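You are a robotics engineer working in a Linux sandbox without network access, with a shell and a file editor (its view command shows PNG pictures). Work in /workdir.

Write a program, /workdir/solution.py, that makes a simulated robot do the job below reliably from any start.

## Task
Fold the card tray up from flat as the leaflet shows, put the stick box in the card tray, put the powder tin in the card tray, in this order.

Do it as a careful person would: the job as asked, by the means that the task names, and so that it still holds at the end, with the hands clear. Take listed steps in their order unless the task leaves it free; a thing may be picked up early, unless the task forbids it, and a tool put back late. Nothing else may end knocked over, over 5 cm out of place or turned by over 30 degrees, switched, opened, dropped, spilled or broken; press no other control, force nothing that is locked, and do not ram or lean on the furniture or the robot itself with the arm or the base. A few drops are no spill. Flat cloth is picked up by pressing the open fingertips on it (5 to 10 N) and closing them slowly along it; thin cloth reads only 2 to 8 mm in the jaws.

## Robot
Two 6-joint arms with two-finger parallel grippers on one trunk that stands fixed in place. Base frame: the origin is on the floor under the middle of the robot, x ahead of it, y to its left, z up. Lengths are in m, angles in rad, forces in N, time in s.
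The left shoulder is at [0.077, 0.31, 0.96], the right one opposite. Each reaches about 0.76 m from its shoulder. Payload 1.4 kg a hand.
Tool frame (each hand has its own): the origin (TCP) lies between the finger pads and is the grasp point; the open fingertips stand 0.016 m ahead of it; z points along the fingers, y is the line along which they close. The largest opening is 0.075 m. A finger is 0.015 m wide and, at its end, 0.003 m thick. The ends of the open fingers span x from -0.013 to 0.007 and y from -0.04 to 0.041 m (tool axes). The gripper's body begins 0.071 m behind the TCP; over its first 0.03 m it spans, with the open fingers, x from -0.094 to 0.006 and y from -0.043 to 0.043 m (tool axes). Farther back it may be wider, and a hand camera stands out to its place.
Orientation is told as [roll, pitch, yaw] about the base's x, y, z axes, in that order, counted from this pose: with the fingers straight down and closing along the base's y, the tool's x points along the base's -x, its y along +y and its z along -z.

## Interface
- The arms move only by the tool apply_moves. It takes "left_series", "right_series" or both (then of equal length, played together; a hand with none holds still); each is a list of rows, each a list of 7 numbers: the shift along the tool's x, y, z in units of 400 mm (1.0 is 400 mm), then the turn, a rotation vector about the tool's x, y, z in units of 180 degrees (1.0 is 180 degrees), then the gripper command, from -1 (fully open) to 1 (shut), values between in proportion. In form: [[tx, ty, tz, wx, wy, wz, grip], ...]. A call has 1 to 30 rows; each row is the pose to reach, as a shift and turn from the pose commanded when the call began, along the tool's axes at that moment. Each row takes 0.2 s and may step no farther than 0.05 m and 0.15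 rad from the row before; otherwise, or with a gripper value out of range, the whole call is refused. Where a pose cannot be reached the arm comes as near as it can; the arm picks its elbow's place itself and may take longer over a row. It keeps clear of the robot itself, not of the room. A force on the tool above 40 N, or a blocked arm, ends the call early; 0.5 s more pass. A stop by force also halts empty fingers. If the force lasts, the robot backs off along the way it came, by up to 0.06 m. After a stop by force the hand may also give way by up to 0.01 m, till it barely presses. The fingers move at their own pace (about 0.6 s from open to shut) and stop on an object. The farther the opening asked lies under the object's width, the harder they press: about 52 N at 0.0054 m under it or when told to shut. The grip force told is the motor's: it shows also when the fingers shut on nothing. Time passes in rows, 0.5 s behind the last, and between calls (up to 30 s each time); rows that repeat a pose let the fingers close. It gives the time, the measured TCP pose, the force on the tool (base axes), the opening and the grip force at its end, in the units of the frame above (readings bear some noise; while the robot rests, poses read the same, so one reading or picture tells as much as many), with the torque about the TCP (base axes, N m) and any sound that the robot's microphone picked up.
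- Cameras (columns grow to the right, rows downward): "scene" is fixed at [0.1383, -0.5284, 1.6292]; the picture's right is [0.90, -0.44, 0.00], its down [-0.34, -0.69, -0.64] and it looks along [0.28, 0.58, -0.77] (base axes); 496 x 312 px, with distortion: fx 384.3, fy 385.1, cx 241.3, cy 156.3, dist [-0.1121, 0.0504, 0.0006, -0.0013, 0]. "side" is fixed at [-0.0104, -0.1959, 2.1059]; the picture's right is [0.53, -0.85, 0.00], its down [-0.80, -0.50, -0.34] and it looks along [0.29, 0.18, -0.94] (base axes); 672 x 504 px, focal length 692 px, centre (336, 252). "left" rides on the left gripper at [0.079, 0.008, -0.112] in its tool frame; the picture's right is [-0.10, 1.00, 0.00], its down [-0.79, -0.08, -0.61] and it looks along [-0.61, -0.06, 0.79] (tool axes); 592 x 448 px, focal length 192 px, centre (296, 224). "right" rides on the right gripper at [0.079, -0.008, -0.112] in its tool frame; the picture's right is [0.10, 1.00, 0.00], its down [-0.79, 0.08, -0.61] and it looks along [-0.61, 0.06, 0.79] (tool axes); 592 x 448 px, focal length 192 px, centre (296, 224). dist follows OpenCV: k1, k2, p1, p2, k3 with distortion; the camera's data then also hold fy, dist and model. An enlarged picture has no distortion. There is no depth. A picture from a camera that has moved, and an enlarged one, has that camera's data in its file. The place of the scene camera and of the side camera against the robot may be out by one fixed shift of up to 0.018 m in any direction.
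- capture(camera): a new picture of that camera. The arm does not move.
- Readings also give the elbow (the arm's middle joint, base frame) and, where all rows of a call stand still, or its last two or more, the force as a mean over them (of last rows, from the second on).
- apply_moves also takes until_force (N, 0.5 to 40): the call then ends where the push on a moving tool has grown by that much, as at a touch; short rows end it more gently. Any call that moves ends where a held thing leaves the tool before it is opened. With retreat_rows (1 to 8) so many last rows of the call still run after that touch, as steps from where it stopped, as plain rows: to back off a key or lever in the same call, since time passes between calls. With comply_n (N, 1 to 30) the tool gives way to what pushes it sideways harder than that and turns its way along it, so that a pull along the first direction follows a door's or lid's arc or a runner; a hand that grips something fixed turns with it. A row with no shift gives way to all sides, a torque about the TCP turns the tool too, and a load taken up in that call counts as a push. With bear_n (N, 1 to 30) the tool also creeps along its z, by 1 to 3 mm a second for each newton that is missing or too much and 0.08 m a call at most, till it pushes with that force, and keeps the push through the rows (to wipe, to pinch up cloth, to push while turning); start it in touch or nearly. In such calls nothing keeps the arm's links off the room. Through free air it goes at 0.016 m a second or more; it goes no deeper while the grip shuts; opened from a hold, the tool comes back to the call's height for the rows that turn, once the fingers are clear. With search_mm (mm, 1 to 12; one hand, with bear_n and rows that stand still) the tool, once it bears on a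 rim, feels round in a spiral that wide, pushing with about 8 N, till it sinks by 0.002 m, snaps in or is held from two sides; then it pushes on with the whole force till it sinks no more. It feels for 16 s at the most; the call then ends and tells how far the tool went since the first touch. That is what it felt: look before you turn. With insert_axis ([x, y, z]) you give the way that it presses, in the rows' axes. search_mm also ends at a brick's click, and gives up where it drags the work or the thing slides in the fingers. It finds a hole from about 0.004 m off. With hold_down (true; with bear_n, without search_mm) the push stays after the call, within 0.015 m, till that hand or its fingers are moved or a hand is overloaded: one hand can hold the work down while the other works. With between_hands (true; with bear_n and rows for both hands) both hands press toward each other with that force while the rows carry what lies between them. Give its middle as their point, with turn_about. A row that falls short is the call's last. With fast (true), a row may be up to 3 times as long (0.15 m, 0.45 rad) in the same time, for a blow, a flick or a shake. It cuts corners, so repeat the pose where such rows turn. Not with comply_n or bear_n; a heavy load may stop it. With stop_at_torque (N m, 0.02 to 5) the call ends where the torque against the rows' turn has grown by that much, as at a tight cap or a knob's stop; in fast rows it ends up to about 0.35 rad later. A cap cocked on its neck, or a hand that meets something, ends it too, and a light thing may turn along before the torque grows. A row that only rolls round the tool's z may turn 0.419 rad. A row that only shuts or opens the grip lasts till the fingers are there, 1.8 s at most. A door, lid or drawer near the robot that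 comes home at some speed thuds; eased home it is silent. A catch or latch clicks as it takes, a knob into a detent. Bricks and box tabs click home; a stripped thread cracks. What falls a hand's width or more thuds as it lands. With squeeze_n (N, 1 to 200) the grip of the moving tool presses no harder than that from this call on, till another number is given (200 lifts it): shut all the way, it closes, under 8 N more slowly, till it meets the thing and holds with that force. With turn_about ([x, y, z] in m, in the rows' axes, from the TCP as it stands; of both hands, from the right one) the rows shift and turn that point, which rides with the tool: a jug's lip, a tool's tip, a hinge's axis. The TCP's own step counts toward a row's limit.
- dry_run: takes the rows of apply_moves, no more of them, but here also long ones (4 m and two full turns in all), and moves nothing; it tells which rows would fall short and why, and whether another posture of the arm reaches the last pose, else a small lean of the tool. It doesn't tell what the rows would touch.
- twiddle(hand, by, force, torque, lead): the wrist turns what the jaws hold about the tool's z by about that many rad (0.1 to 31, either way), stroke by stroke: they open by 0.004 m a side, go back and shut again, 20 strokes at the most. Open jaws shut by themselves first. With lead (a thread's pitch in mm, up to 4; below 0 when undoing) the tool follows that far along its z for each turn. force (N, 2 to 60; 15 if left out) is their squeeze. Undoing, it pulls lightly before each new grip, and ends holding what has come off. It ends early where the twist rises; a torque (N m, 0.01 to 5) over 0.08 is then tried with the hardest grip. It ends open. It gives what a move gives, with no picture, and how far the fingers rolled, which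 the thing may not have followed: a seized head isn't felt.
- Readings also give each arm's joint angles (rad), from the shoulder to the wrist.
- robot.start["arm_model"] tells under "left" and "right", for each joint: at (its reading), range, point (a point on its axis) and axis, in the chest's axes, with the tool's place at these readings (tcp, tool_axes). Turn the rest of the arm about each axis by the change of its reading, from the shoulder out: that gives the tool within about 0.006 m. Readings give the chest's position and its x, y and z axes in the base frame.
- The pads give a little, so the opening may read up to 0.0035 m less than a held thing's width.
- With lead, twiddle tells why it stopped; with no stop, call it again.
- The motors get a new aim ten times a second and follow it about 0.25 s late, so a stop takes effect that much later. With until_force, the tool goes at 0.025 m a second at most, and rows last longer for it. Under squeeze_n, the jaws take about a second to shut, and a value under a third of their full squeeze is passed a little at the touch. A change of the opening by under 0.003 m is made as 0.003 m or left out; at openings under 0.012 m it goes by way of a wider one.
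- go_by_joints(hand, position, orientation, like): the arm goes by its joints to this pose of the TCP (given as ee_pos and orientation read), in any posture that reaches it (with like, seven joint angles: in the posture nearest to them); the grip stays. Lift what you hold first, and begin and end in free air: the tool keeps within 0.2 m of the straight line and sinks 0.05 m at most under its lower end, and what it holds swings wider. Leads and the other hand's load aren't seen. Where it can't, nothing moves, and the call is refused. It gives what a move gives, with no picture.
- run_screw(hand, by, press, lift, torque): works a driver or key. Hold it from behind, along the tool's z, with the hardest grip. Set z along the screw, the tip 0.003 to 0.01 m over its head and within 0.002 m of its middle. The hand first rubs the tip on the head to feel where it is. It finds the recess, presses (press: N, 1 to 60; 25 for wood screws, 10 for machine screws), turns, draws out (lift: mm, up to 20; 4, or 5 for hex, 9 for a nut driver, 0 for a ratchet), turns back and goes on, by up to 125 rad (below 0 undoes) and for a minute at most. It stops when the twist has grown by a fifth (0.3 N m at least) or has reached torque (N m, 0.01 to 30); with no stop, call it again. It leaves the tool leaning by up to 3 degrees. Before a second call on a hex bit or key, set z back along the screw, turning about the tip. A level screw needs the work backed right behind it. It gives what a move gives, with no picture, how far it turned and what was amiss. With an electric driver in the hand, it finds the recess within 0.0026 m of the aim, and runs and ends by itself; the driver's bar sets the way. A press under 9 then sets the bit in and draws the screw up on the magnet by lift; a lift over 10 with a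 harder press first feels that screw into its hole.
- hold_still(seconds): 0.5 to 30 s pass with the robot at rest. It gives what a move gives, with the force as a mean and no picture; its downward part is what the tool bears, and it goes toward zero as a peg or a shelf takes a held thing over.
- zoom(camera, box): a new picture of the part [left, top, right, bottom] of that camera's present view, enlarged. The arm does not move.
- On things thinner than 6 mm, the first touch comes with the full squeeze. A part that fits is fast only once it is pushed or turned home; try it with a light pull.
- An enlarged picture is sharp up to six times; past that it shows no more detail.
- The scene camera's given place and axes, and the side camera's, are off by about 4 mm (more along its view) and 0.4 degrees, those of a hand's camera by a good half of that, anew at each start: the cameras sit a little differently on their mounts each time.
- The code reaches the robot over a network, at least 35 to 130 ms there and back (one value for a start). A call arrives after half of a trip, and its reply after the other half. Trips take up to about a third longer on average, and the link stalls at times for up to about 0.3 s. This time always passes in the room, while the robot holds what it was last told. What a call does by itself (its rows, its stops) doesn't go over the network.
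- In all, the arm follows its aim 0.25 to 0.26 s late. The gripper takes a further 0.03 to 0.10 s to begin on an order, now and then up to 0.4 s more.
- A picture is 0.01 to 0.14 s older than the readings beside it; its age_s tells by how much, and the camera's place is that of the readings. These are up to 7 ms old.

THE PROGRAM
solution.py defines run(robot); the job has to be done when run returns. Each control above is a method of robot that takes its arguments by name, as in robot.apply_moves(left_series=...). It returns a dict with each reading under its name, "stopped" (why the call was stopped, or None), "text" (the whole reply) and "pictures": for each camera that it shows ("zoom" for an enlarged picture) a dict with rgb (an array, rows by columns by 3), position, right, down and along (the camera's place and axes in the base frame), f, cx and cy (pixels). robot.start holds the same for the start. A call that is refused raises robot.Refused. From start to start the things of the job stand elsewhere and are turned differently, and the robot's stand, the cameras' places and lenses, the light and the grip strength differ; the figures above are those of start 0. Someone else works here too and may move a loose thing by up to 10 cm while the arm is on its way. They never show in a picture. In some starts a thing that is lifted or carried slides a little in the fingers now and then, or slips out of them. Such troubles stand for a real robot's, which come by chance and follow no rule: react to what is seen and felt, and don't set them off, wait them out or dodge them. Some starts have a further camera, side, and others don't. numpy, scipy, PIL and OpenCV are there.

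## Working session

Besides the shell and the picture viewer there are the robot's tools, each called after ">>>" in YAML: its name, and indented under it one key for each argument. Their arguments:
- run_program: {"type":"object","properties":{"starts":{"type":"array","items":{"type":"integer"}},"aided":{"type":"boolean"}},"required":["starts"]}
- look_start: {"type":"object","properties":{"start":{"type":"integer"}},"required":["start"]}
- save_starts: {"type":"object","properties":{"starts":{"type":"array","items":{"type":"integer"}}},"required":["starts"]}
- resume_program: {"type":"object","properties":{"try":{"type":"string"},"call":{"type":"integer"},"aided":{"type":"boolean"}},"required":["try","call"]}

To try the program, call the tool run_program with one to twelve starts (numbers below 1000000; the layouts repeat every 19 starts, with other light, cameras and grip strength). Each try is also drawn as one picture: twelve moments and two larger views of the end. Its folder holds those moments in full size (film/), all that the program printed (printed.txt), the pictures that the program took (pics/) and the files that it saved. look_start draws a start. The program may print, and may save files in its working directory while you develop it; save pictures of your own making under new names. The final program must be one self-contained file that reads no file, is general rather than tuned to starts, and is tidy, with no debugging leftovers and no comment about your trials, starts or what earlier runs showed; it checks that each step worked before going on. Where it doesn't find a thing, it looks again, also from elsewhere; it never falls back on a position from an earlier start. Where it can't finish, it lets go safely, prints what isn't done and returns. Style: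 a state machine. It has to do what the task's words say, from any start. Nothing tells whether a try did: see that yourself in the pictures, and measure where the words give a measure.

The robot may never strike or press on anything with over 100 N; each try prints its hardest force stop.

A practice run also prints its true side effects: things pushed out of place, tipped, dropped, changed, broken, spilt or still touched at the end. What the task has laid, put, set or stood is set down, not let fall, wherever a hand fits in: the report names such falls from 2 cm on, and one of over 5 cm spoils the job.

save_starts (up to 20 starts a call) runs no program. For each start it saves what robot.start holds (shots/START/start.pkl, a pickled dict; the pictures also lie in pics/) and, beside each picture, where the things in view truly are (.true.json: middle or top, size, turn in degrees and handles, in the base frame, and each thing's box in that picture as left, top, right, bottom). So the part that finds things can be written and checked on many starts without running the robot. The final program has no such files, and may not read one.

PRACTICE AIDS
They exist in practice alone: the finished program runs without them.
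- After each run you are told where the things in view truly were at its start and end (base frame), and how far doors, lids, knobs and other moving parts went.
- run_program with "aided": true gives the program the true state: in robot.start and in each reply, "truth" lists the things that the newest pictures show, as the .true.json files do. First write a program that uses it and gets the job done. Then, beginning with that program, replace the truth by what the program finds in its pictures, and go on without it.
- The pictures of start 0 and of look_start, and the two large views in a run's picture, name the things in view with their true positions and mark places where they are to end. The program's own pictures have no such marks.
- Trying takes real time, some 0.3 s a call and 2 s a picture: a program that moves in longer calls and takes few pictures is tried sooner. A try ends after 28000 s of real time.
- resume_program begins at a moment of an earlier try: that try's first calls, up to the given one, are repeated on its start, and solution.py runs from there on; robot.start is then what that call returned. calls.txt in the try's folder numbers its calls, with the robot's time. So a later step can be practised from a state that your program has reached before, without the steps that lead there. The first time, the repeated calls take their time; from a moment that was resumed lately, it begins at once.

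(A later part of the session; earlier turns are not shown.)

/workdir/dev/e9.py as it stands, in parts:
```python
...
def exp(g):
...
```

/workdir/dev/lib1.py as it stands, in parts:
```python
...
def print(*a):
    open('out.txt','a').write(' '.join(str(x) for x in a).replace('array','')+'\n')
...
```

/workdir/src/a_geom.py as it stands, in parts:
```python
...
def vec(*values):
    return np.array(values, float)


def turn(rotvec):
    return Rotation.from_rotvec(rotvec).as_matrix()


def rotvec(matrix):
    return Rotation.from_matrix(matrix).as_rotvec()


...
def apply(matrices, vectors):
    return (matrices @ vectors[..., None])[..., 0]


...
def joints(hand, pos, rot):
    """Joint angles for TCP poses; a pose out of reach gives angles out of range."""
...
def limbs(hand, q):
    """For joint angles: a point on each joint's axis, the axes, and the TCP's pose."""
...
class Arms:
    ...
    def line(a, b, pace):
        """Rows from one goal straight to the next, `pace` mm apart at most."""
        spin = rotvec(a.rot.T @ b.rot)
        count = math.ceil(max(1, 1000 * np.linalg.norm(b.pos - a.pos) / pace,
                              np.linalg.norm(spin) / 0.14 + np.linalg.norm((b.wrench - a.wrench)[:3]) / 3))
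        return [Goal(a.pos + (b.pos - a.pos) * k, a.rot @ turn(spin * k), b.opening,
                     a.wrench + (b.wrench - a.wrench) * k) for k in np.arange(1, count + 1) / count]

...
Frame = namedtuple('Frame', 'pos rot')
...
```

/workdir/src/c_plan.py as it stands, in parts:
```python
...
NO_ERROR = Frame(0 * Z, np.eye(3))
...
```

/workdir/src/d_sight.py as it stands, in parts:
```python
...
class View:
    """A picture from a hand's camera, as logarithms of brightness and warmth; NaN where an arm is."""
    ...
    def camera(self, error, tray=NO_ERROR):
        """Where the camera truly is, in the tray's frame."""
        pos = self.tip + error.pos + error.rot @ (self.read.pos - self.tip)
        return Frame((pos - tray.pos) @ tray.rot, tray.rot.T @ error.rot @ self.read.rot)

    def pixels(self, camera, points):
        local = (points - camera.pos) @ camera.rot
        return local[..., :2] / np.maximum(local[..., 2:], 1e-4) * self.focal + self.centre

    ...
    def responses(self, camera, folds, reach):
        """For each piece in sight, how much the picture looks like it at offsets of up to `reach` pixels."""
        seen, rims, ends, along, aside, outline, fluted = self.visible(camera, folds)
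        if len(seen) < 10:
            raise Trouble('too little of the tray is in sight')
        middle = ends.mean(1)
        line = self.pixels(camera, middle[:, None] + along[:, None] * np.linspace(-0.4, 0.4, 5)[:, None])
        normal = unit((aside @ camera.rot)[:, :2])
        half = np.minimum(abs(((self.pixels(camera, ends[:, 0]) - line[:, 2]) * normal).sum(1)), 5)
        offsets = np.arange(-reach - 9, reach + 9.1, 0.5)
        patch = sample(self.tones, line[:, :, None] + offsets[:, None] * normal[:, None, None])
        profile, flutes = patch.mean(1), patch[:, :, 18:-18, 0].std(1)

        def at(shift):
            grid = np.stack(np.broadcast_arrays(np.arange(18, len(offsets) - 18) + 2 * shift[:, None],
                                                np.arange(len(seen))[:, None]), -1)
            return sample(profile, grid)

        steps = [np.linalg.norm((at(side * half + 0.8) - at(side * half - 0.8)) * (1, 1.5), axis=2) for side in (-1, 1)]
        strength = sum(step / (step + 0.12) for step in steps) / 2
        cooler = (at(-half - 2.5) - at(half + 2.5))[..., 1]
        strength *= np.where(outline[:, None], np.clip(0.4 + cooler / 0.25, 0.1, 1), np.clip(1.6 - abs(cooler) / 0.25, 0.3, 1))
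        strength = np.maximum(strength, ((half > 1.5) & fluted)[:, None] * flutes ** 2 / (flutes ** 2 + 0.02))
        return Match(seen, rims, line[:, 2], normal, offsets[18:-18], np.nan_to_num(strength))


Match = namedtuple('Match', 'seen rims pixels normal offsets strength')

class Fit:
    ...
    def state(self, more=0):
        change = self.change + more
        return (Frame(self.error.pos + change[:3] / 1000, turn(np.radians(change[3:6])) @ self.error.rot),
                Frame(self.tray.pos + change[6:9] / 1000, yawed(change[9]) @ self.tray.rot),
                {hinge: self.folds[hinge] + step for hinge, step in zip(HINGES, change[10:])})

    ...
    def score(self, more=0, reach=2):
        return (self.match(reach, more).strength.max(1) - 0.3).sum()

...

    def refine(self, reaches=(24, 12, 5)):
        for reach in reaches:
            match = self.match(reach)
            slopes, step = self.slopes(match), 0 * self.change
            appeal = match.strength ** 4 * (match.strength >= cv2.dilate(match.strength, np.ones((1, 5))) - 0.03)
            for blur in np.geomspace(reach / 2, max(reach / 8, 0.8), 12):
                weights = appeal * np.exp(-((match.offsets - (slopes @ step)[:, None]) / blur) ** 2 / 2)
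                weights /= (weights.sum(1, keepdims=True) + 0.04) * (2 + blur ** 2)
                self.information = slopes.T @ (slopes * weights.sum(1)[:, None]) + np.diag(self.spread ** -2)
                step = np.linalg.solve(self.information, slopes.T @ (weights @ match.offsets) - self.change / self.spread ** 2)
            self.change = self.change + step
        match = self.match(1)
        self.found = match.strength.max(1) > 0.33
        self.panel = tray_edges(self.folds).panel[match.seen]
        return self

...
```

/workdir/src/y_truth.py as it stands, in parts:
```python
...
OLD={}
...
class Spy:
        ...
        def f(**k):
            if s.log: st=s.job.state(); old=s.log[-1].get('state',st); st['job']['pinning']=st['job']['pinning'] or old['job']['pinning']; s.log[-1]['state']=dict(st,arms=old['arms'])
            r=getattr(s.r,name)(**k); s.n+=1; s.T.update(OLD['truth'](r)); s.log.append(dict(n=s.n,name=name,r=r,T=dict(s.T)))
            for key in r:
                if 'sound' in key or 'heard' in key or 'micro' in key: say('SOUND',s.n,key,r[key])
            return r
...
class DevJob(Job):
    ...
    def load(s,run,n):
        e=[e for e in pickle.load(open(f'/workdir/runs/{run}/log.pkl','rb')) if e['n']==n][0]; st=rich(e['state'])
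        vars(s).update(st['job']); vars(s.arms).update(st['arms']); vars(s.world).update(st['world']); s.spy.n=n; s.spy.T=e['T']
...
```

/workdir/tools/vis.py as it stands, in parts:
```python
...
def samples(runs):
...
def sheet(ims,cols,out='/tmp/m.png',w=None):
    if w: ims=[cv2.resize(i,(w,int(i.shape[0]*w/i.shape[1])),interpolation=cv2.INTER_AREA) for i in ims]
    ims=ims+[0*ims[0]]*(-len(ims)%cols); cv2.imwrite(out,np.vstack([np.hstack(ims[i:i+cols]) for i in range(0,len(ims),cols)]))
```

View /tmp/m.png

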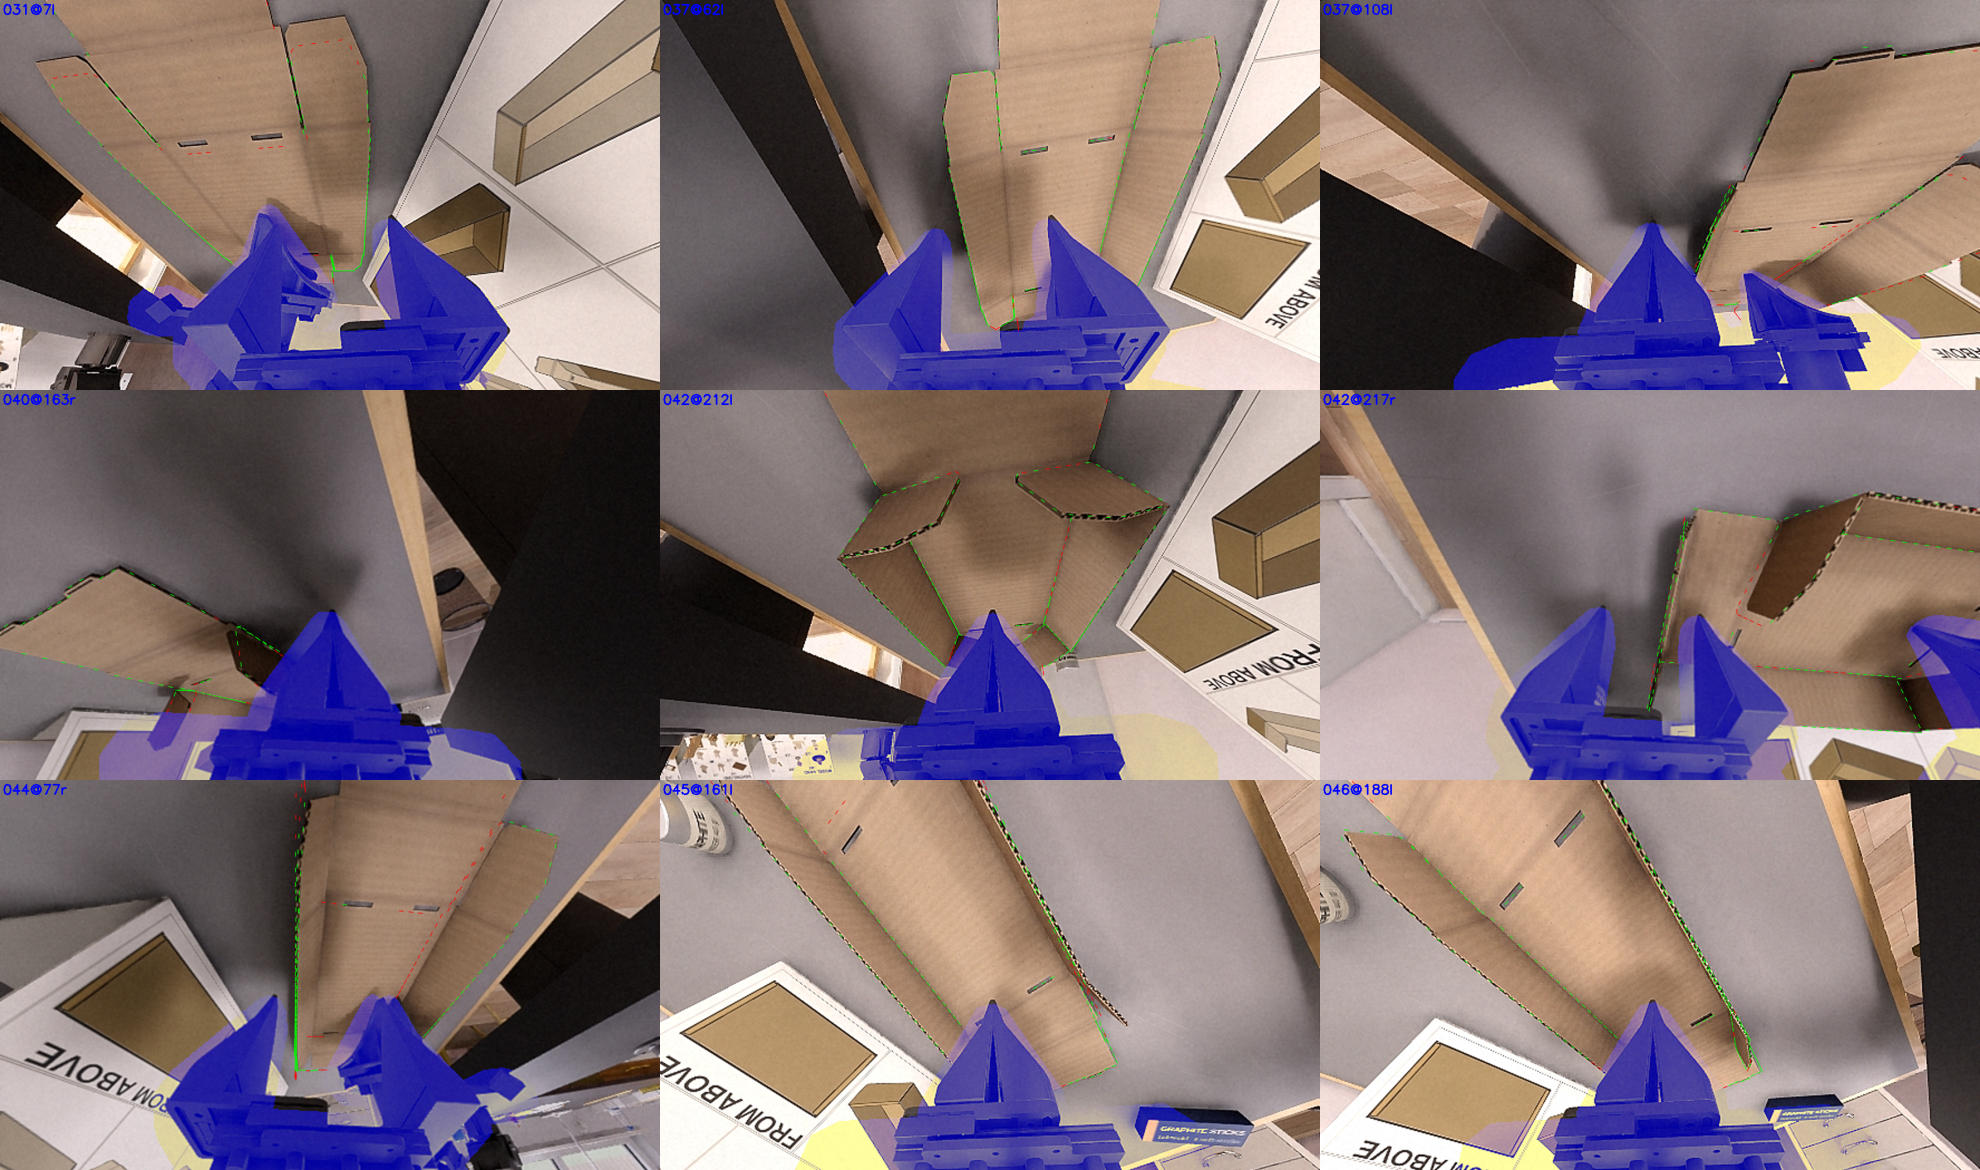

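```bash
cd /workdir && python3 - <<'E'
s=open('src/d_sight.py').read()
s=s.replace('''        return Match(seen, rims, line[:, 2], normal, offsets[18:-18], np.nan_to_num(strength))''','''        apart, run = line[None, :, 2] - line[:, None, 2], (line[:, 4] - line[:, 0]) / 0.8
        overlap = (np.maximum(1 - abs(apply(apart, run)) / (run ** 2).sum(1)[:, None], 0)
                   * np.exp(-(apply(apart, normal) / (2.5 + half + half[:, None])) ** 2) * (normal @ normal.T) ** 4)
        worth = np.minimum(np.linalg.norm(run, axis=1) / 8, 1.5) / overlap.sum(1)
        return Match(seen, rims, line[:, 2], normal, offsets[18:-18], np.nan_to_num(strength), worth)''')
s=s.replace("'seen rims pixels normal offsets strength'","'seen rims pixels normal offsets strength worth'")
s=s.replace('''        return (self.match(reach, more).strength.max(1) - 0.3).sum()''','''        match = self.match(reach, more)
        return (np.minimum(match.strength.max(1), 0.6) - 0.27) @ match.worth''')
a=s.index("    def refine("); b=s.index("        match = self.match(1)")
s=s[:a]+'''    def refine(self, reaches=(28, 12, 5)):
        """Each round starts from several guesses, draws each to the nearest edges and keeps the best."""
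        for reach in reaches:
            match = self.match(reach)
            slopes, prior = self.slopes(match), np.diag(self.spread ** -2)
            peaks = match.strength * (match.strength >= cv2.dilate(match.strength, np.ones((1, 7))))
            order = np.argsort(-peaks)[:, :reach // 3 + 2]
            offsets, peaks = match.offsets[order], np.minimum(np.take_along_axis(peaks, order, 1), 0.6)
            steps = np.random.default_rng(0).normal(size=(2 * reach, len(prior))) * self.spread * reach / 28
            steps[0] = 0
            for blur in np.geomspace(reach / 3, max(reach / 12, 0.8), 12):
                weights = peaks ** 4 * np.exp(-((offsets - (steps @ slopes.T)[..., None]) / blur) ** 2 / 2)
                weights *= match.worth[:, None] / (weights.sum(2, keepdims=True) + 0.015)
                information = slopes.T * weights.sum(2)[:, None] @ slopes / (2 + blur ** 2) + prior
                pull = (weights * offsets).sum(2) @ slopes / (2 + blur ** 2) - self.change @ prior
                steps = np.linalg.solve(information, pull[..., None])[..., 0]
            best = np.argmax(weights.sum((1, 2)) - ((self.change + steps) ** 2 @ prior).sum(1) / 4)
            self.change, self.information = self.change + steps[best], information[best]
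'''+s[b:]
open('src/d_sight.py','w').write(s)
E
OMP_NUM_THREADS=1 python3 tools/pert.py 2
```

```text
93 time 1.3498636625146354 5.010798454284668
042@212l [-1. -1.  2.] {('ear', 1, 1): 9} 0.85 172
042@217r [ 1. -2.  1.] {('ear', -1, 1): 9} 0.77 142
044@77r [ 2.  4. -0.] {('wall', -1): -9} 0.87 168
046@188l [-0.  7. -4.] {} 0.90 182
047@134r [ 0.  4. -3.] {('ear', -1, 1): -6} 0.90 191
047@173l [ -9. -10. -11.] {('wall', 1): 9} 0.84 157
047@197r [-0.  2.  0.] {('ear', -1, -1): 18} 0.79 174
049@220r [-13.  -1.  -3.] {('ear', 1, -1): 10} 0.81 189
051@222r [-13.  -2.  -7.] {('wall', 1): 6} 0.87 176
052@242r [-6. -2. -4.] {('wall', -1): 6} 0.84 127
053@261l [-11.   9.  -2.] {} 0.81 108
053@267r [-4.  1. -2.] {('ear', 1, -1): 12} 0.76 66
054@280l [ 3.  8. -1.] {} 0.80 153
055@238l [1. 2. 2.] {('wall', 1): -6} 0.91 135
055@245r [-2.  1. -1.] {('ear', -1, -1): 8} 0.86 181
059@263r [ 2.  0. -2.] {('ear', 1, -1): -6, ('ear', 1, 1): -6} 0.72 117
```

View /tmp/m.png

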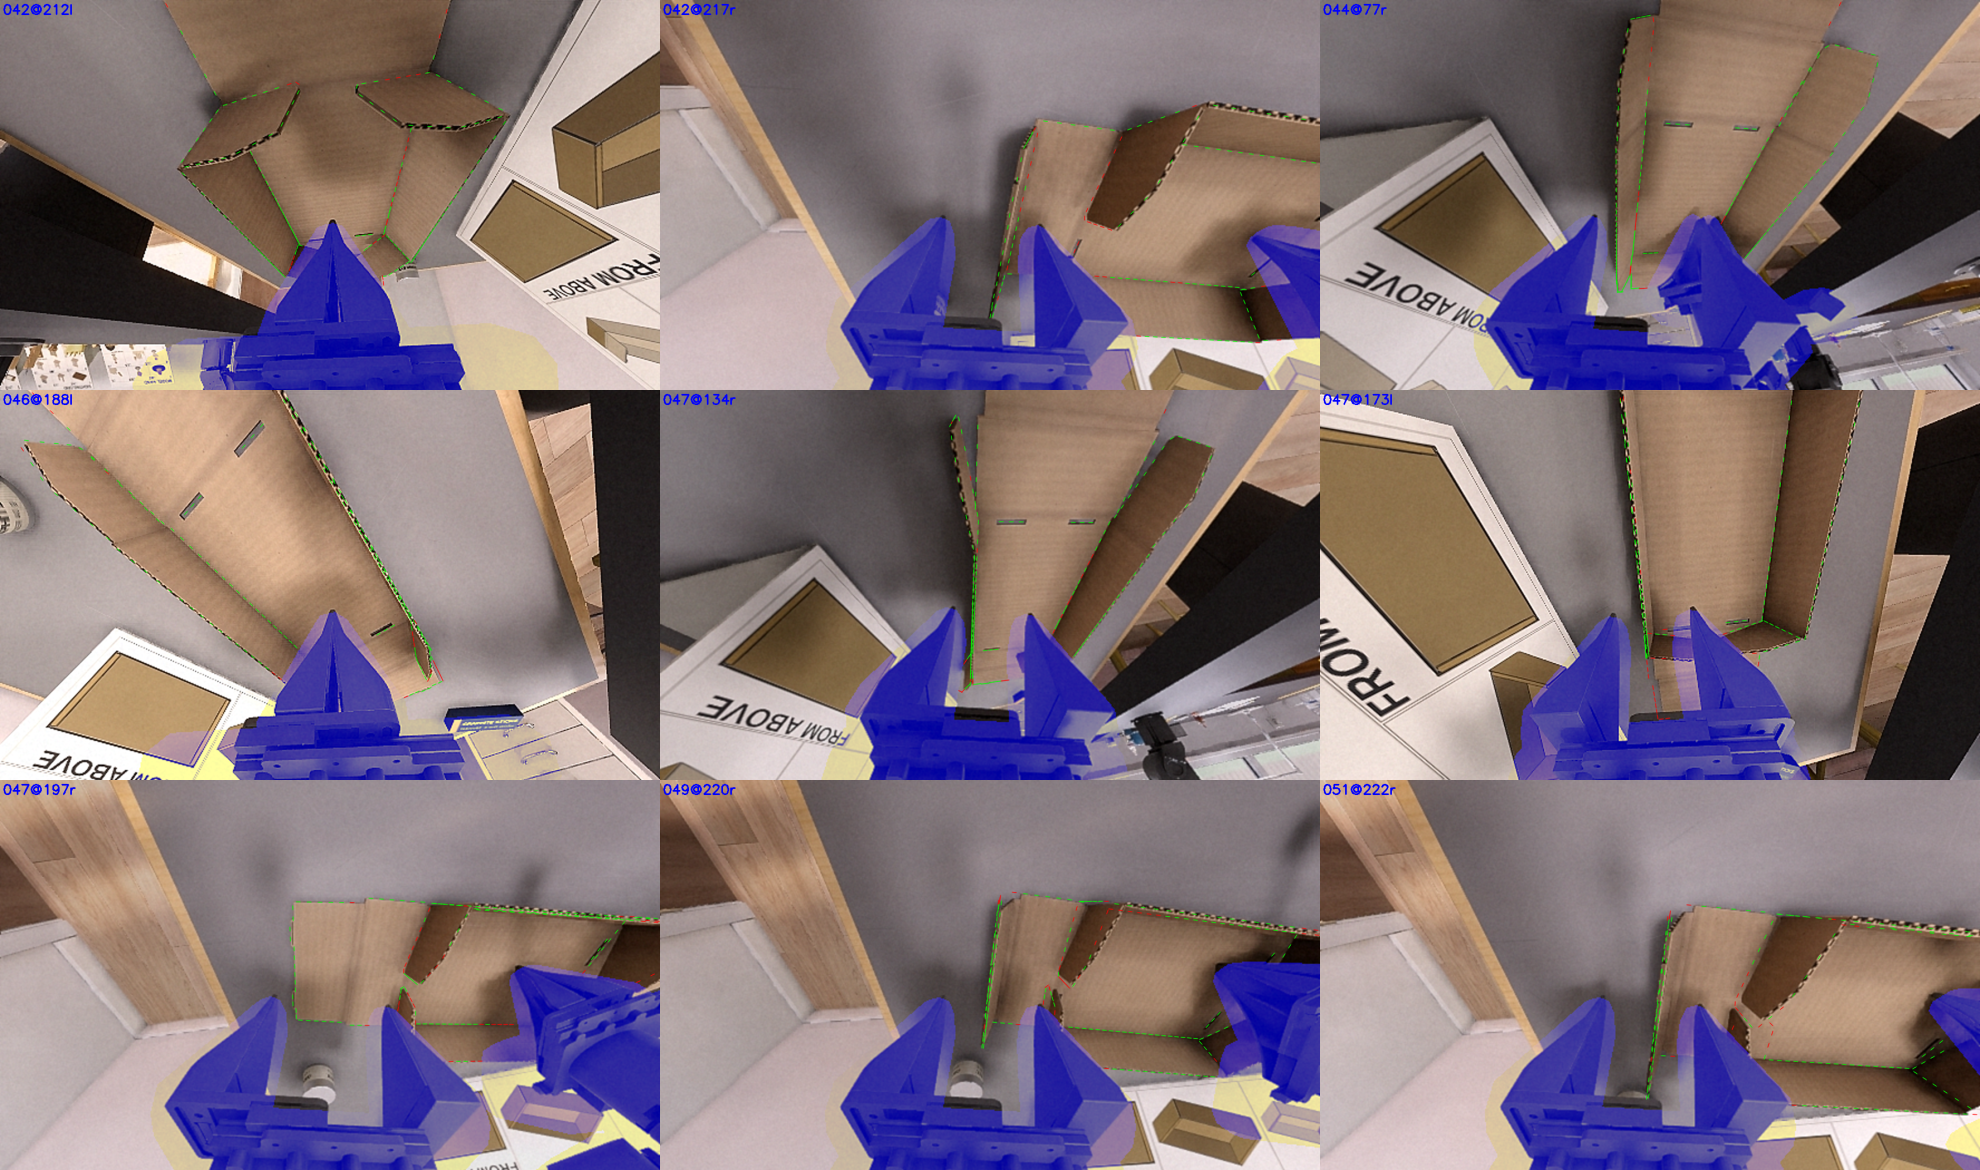

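```bash
cd /workdir && cat > /tmp/t4.py <<'E'
exec(open('/workdir/tools/vis.py').read())
E0={'left':Frame(vec(0,-3,1)/1e3,turn(np.radians([-.6,-1.3,0]))),'right':Frame(vec(-2,-3,4)/1e3,turn(np.radians([2.2,.2,-.7])))}
D={h:[] for h in HANDS}
for name,h,r,v,tray,folds,T in samples(sorted(glob.glob('/workdir/runs/0[345]*_start16'))):
    if T['card tray']['tilt']>0: continue
    try: f=Fit(v,E0[h],tray,folds,vec(*[5]*3,*[2]*3,.01,.01,.01,.01,*[.7]*12)).refine()
    except Trouble: continue
    if f.found.mean()<.8: continue
    e=f.state()[0]; p,R=vec(*r[h+'_ee_pos']),OLD['from_rpy'](r[h+'_orientation']); q=joints(h,p,R); pts,ax,_,_=limbs(h,q)
    J=np.hstack([np.cross(ax,v.tip-pts)*1000*math.pi/180,ax]).T
    D[h].append((np.r_[e.pos*1000,np.degrees(rotvec(e.rot))],J,np.vstack([R,0*R]),name))
for h in HANDS:
    Y=np.array([d[0] for d in D[h]]); print(h,len(Y),'mean',Y.mean(0),'std',Y.std(0))
    W=vec(1,1,1,3,3,3)
    for nm,g in (('joints',lambda d:d[1]),('joints+cam',lambda d:np.hstack([d[1],d[2]])),('const+cam',lambda d:np.hstack([np.eye(6),d[2]])),('all',lambda d:np.hstack([d[1],d[2],np.eye(6)[:,:3]]))):
        A=np.vstack([g(d)*W[:,None] for d in D[h]]); y=(Y*W).ravel(); x=np.linalg.lstsq(A,y,rcond=None)[0]; res=(y-A@x).reshape(-1,6)/W
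        print(' ',nm,x.round(1),'res',np.sqrt((res**2).mean(0)).round(2),'max',abs(res).max(0).round(1))
E
python3 /tmp/t4.py
```

```text
left 81 mean [ 0.4246 -2.2352  1.7627 -0.604  -1.2814  0.0005] std [2.1768 1.563  1.3649 0.2526 0.332  0.2268]
  joints [-0.3 -1.   1.2 -1.5  0.1  0.4] res [2.24 1.44 1.32 0.28 0.32 0.25] max [5.  3.3 3.8 0.7 1.3 0.6]
  joints+cam [-0.1 -0.8  1.4 -1.9  0.1  0.1 -0.6 -2.5 -2.1] res [1.04 1.3  1.08 0.27 0.3  0.23] max [4.1 3.3 2.9 0.6 1.2 0.8]
  const+cam [ 0.7 -1.4 -2.5 -0.6 -1.3  0.  -0.9 -2.2 -4.2] res [0.92 1.21 1.35 0.25 0.33 0.23] max [3.1 3.6 3.2 0.7 1.2 0.7]
  all [ 0.2 -0.3  0.4 -1.5  0.1 -0.2 -0.8 -2.4 -2.4 -4.3 -0.2 -0.7] res [0.86 0.99 0.91 0.27 0.27 0.23] max [3.2 2.9 3.  0.6 1.1 0.8]
right 55 mean [-1.793  -4.5185  3.4684  1.5845  0.5319 -0.3889] std [1.6556 2.3396 1.5235 0.6113 0.5457 0.5343]
  joints [-1.3 -1.2  1.2 -0.1  1.8  0.7] res [2.11 1.75 1.98 0.49 0.38 0.25] max [4.9 4.1 4.3 1.8 1.7 0.8]
  joints+cam [-1.1 -0.2  1.2 -1.1  1.8  0.5  1.1 -1.3 -6.5] res [1.35 1.18 1.36 0.48 0.39 0.24] max [3.  4.8 3.1 1.8 1.7 0.7]
  const+cam [-0.7 -3.3 -3.8  1.6  0.5 -0.4  0.8 -0.1 -7.7] res [0.9  1.65 1.59 0.61 0.55 0.53] max [2.4 6.6 5.1 1.7 1.4 1.1]
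  all [-0.8 -0.   0.7 -0.9  1.8  0.2  1.3 -1.  -6.6  0.2 -3.3 -0.9] res [0.86 1.16 1.37 0.49 0.39 0.23] max [2.4 5.5 3.  1.8 1.6 0.8]
```

```bash
cd /workdir && cat > /tmp/t5.py <<'E'
exec(open('/workdir/tools/vis.py').read())
from scipy.optimize import minimize
Vs=[]
for s in range(19):
    r=pickle.load(open(f'shots/{s}/start.pkl','rb'))
    for h in HANDS:
        p,R=vec(*r[h+'_ee_pos']),OLD['from_rpy'](r[h+'_orientation']); v=View(r['pictures'][h],p,[]); Vs.append((v,v.camera(NO_ERROR,Frame(p,R)),s,h,r[h+'_grip_width']))
print({round(v[0].focal) for v in Vs},{v[4] for v in Vs},{v[0].rgb.shape for v in Vs},np.std([v[1].pos for v in Vs[::2]],0))
def pairs(x):
    # outer edge (x=5 plane), tip edge and web edge (pad plane)
    segs=[((5,x[0],14),(5,x[1],-8),1),((x[2],x[3],16),(-12,x[4],16),-1),((-14,x[5],13),(-26,x[6],-4),-1)]
    P=[[np.linspace(a,b,8)+V*o*k*.7 for k in (1,-1)] for a,b,o in segs]; P=np.concatenate([np.stack(p,1) for p in P])
    return np.concatenate([P,P*vec(1,-1,1)])/1000
def sc(v,P,sh):
    t=v[0].at(v[1],P+sh[:,None,None])[...,0]; d=abs(t[...,0]-t[...,1]); return (d/(d+.3)).mean(1)
def best(v,P):
    c=np.zeros(3)
    for st in (.001,.0002):
        g=np.arange(-7,8)*st; sh=c+np.stack(np.meshgrid(g,g,g),-1).reshape(-1,3); s=sc(v,P,sh); c=sh[s.argmax()]
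    return c,s.max()
x=vec(41,44,3,37.5,37.5,37.5,37.5)
for it in range(5):
    B=[best(v,pairs(x)) for v in Vs]; S=np.array([b[0] for b in B]); m=S.mean(0)*vec(1,0,1); print(x.round(2),'mean',(m*1000).round(2),'std',(S.std(0)*1000).round(2),np.mean([b[1] for b in B]).round(3))
    x=minimize(lambda x:-sum(sc(v,pairs(x),(s-m)[None])[0] for v,s in zip(Vs,S)),x,method='Powell',options=dict(maxfev=500)).x
print((S[32:34]*1000).round(1), np.sort([b[1] for b in B])[:5])
ims=[]
for v,s in list(zip(Vs,S))[:36:3]:
    px=v[0].pixels(v[1],pairs(x).mean(1)+s); c=px.mean(0).round().astype(int); o=cv2.resize(v[0].rgb[c[1]-22:c[1]+22,c[0]-85:c[0]+85,::-1],None,fx=4,fy=4,interpolation=cv2.INTER_CUBIC)
    for q in px: cv2.circle(o,tuple(((q-c+(85.5,22.5))*4).astype(int)),1,(0,0,255),-1)
    ims.append(o)
sheet(ims,3)
E
python3 /tmp/t5.py
```

```text
{192} {0.075, 0.0749, 0.0751} {(448, 592, 3)} [0.0001 0.0002 0.0002]
[41.  44.   3.  37.5 37.5 37.5 37.5] mean [ 0.73  0.   -2.82] std [1.95 1.47 2.07] 0.529
[40.48 44.4   2.54 37.44 38.46 38.61 38.42] mean [ 0.02  0.   -0.15] std [1.96 1.53 2.23] 0.568
[40.47 44.4   2.79 37.42 38.47 38.62 38.42] mean [ 0.04  0.   -0.16] std [1.95 1.53 2.19] 0.568
[40.47 44.45  2.73 37.43 38.47 38.61 38.43] mean [ 0.    0.   -0.16] std [1.96 1.53 2.28] 0.568
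[40.45 44.45  2.75 37.43 38.47 38.62 38.44] mean [ 0.02  0.   -0.15] std [1.95 1.53 2.23] 0.568
[[2.2 2.  0. ]
 [0.  1.6 1.6]] [0.3995 0.4502 0.4869 0.5017 0.5066]
```

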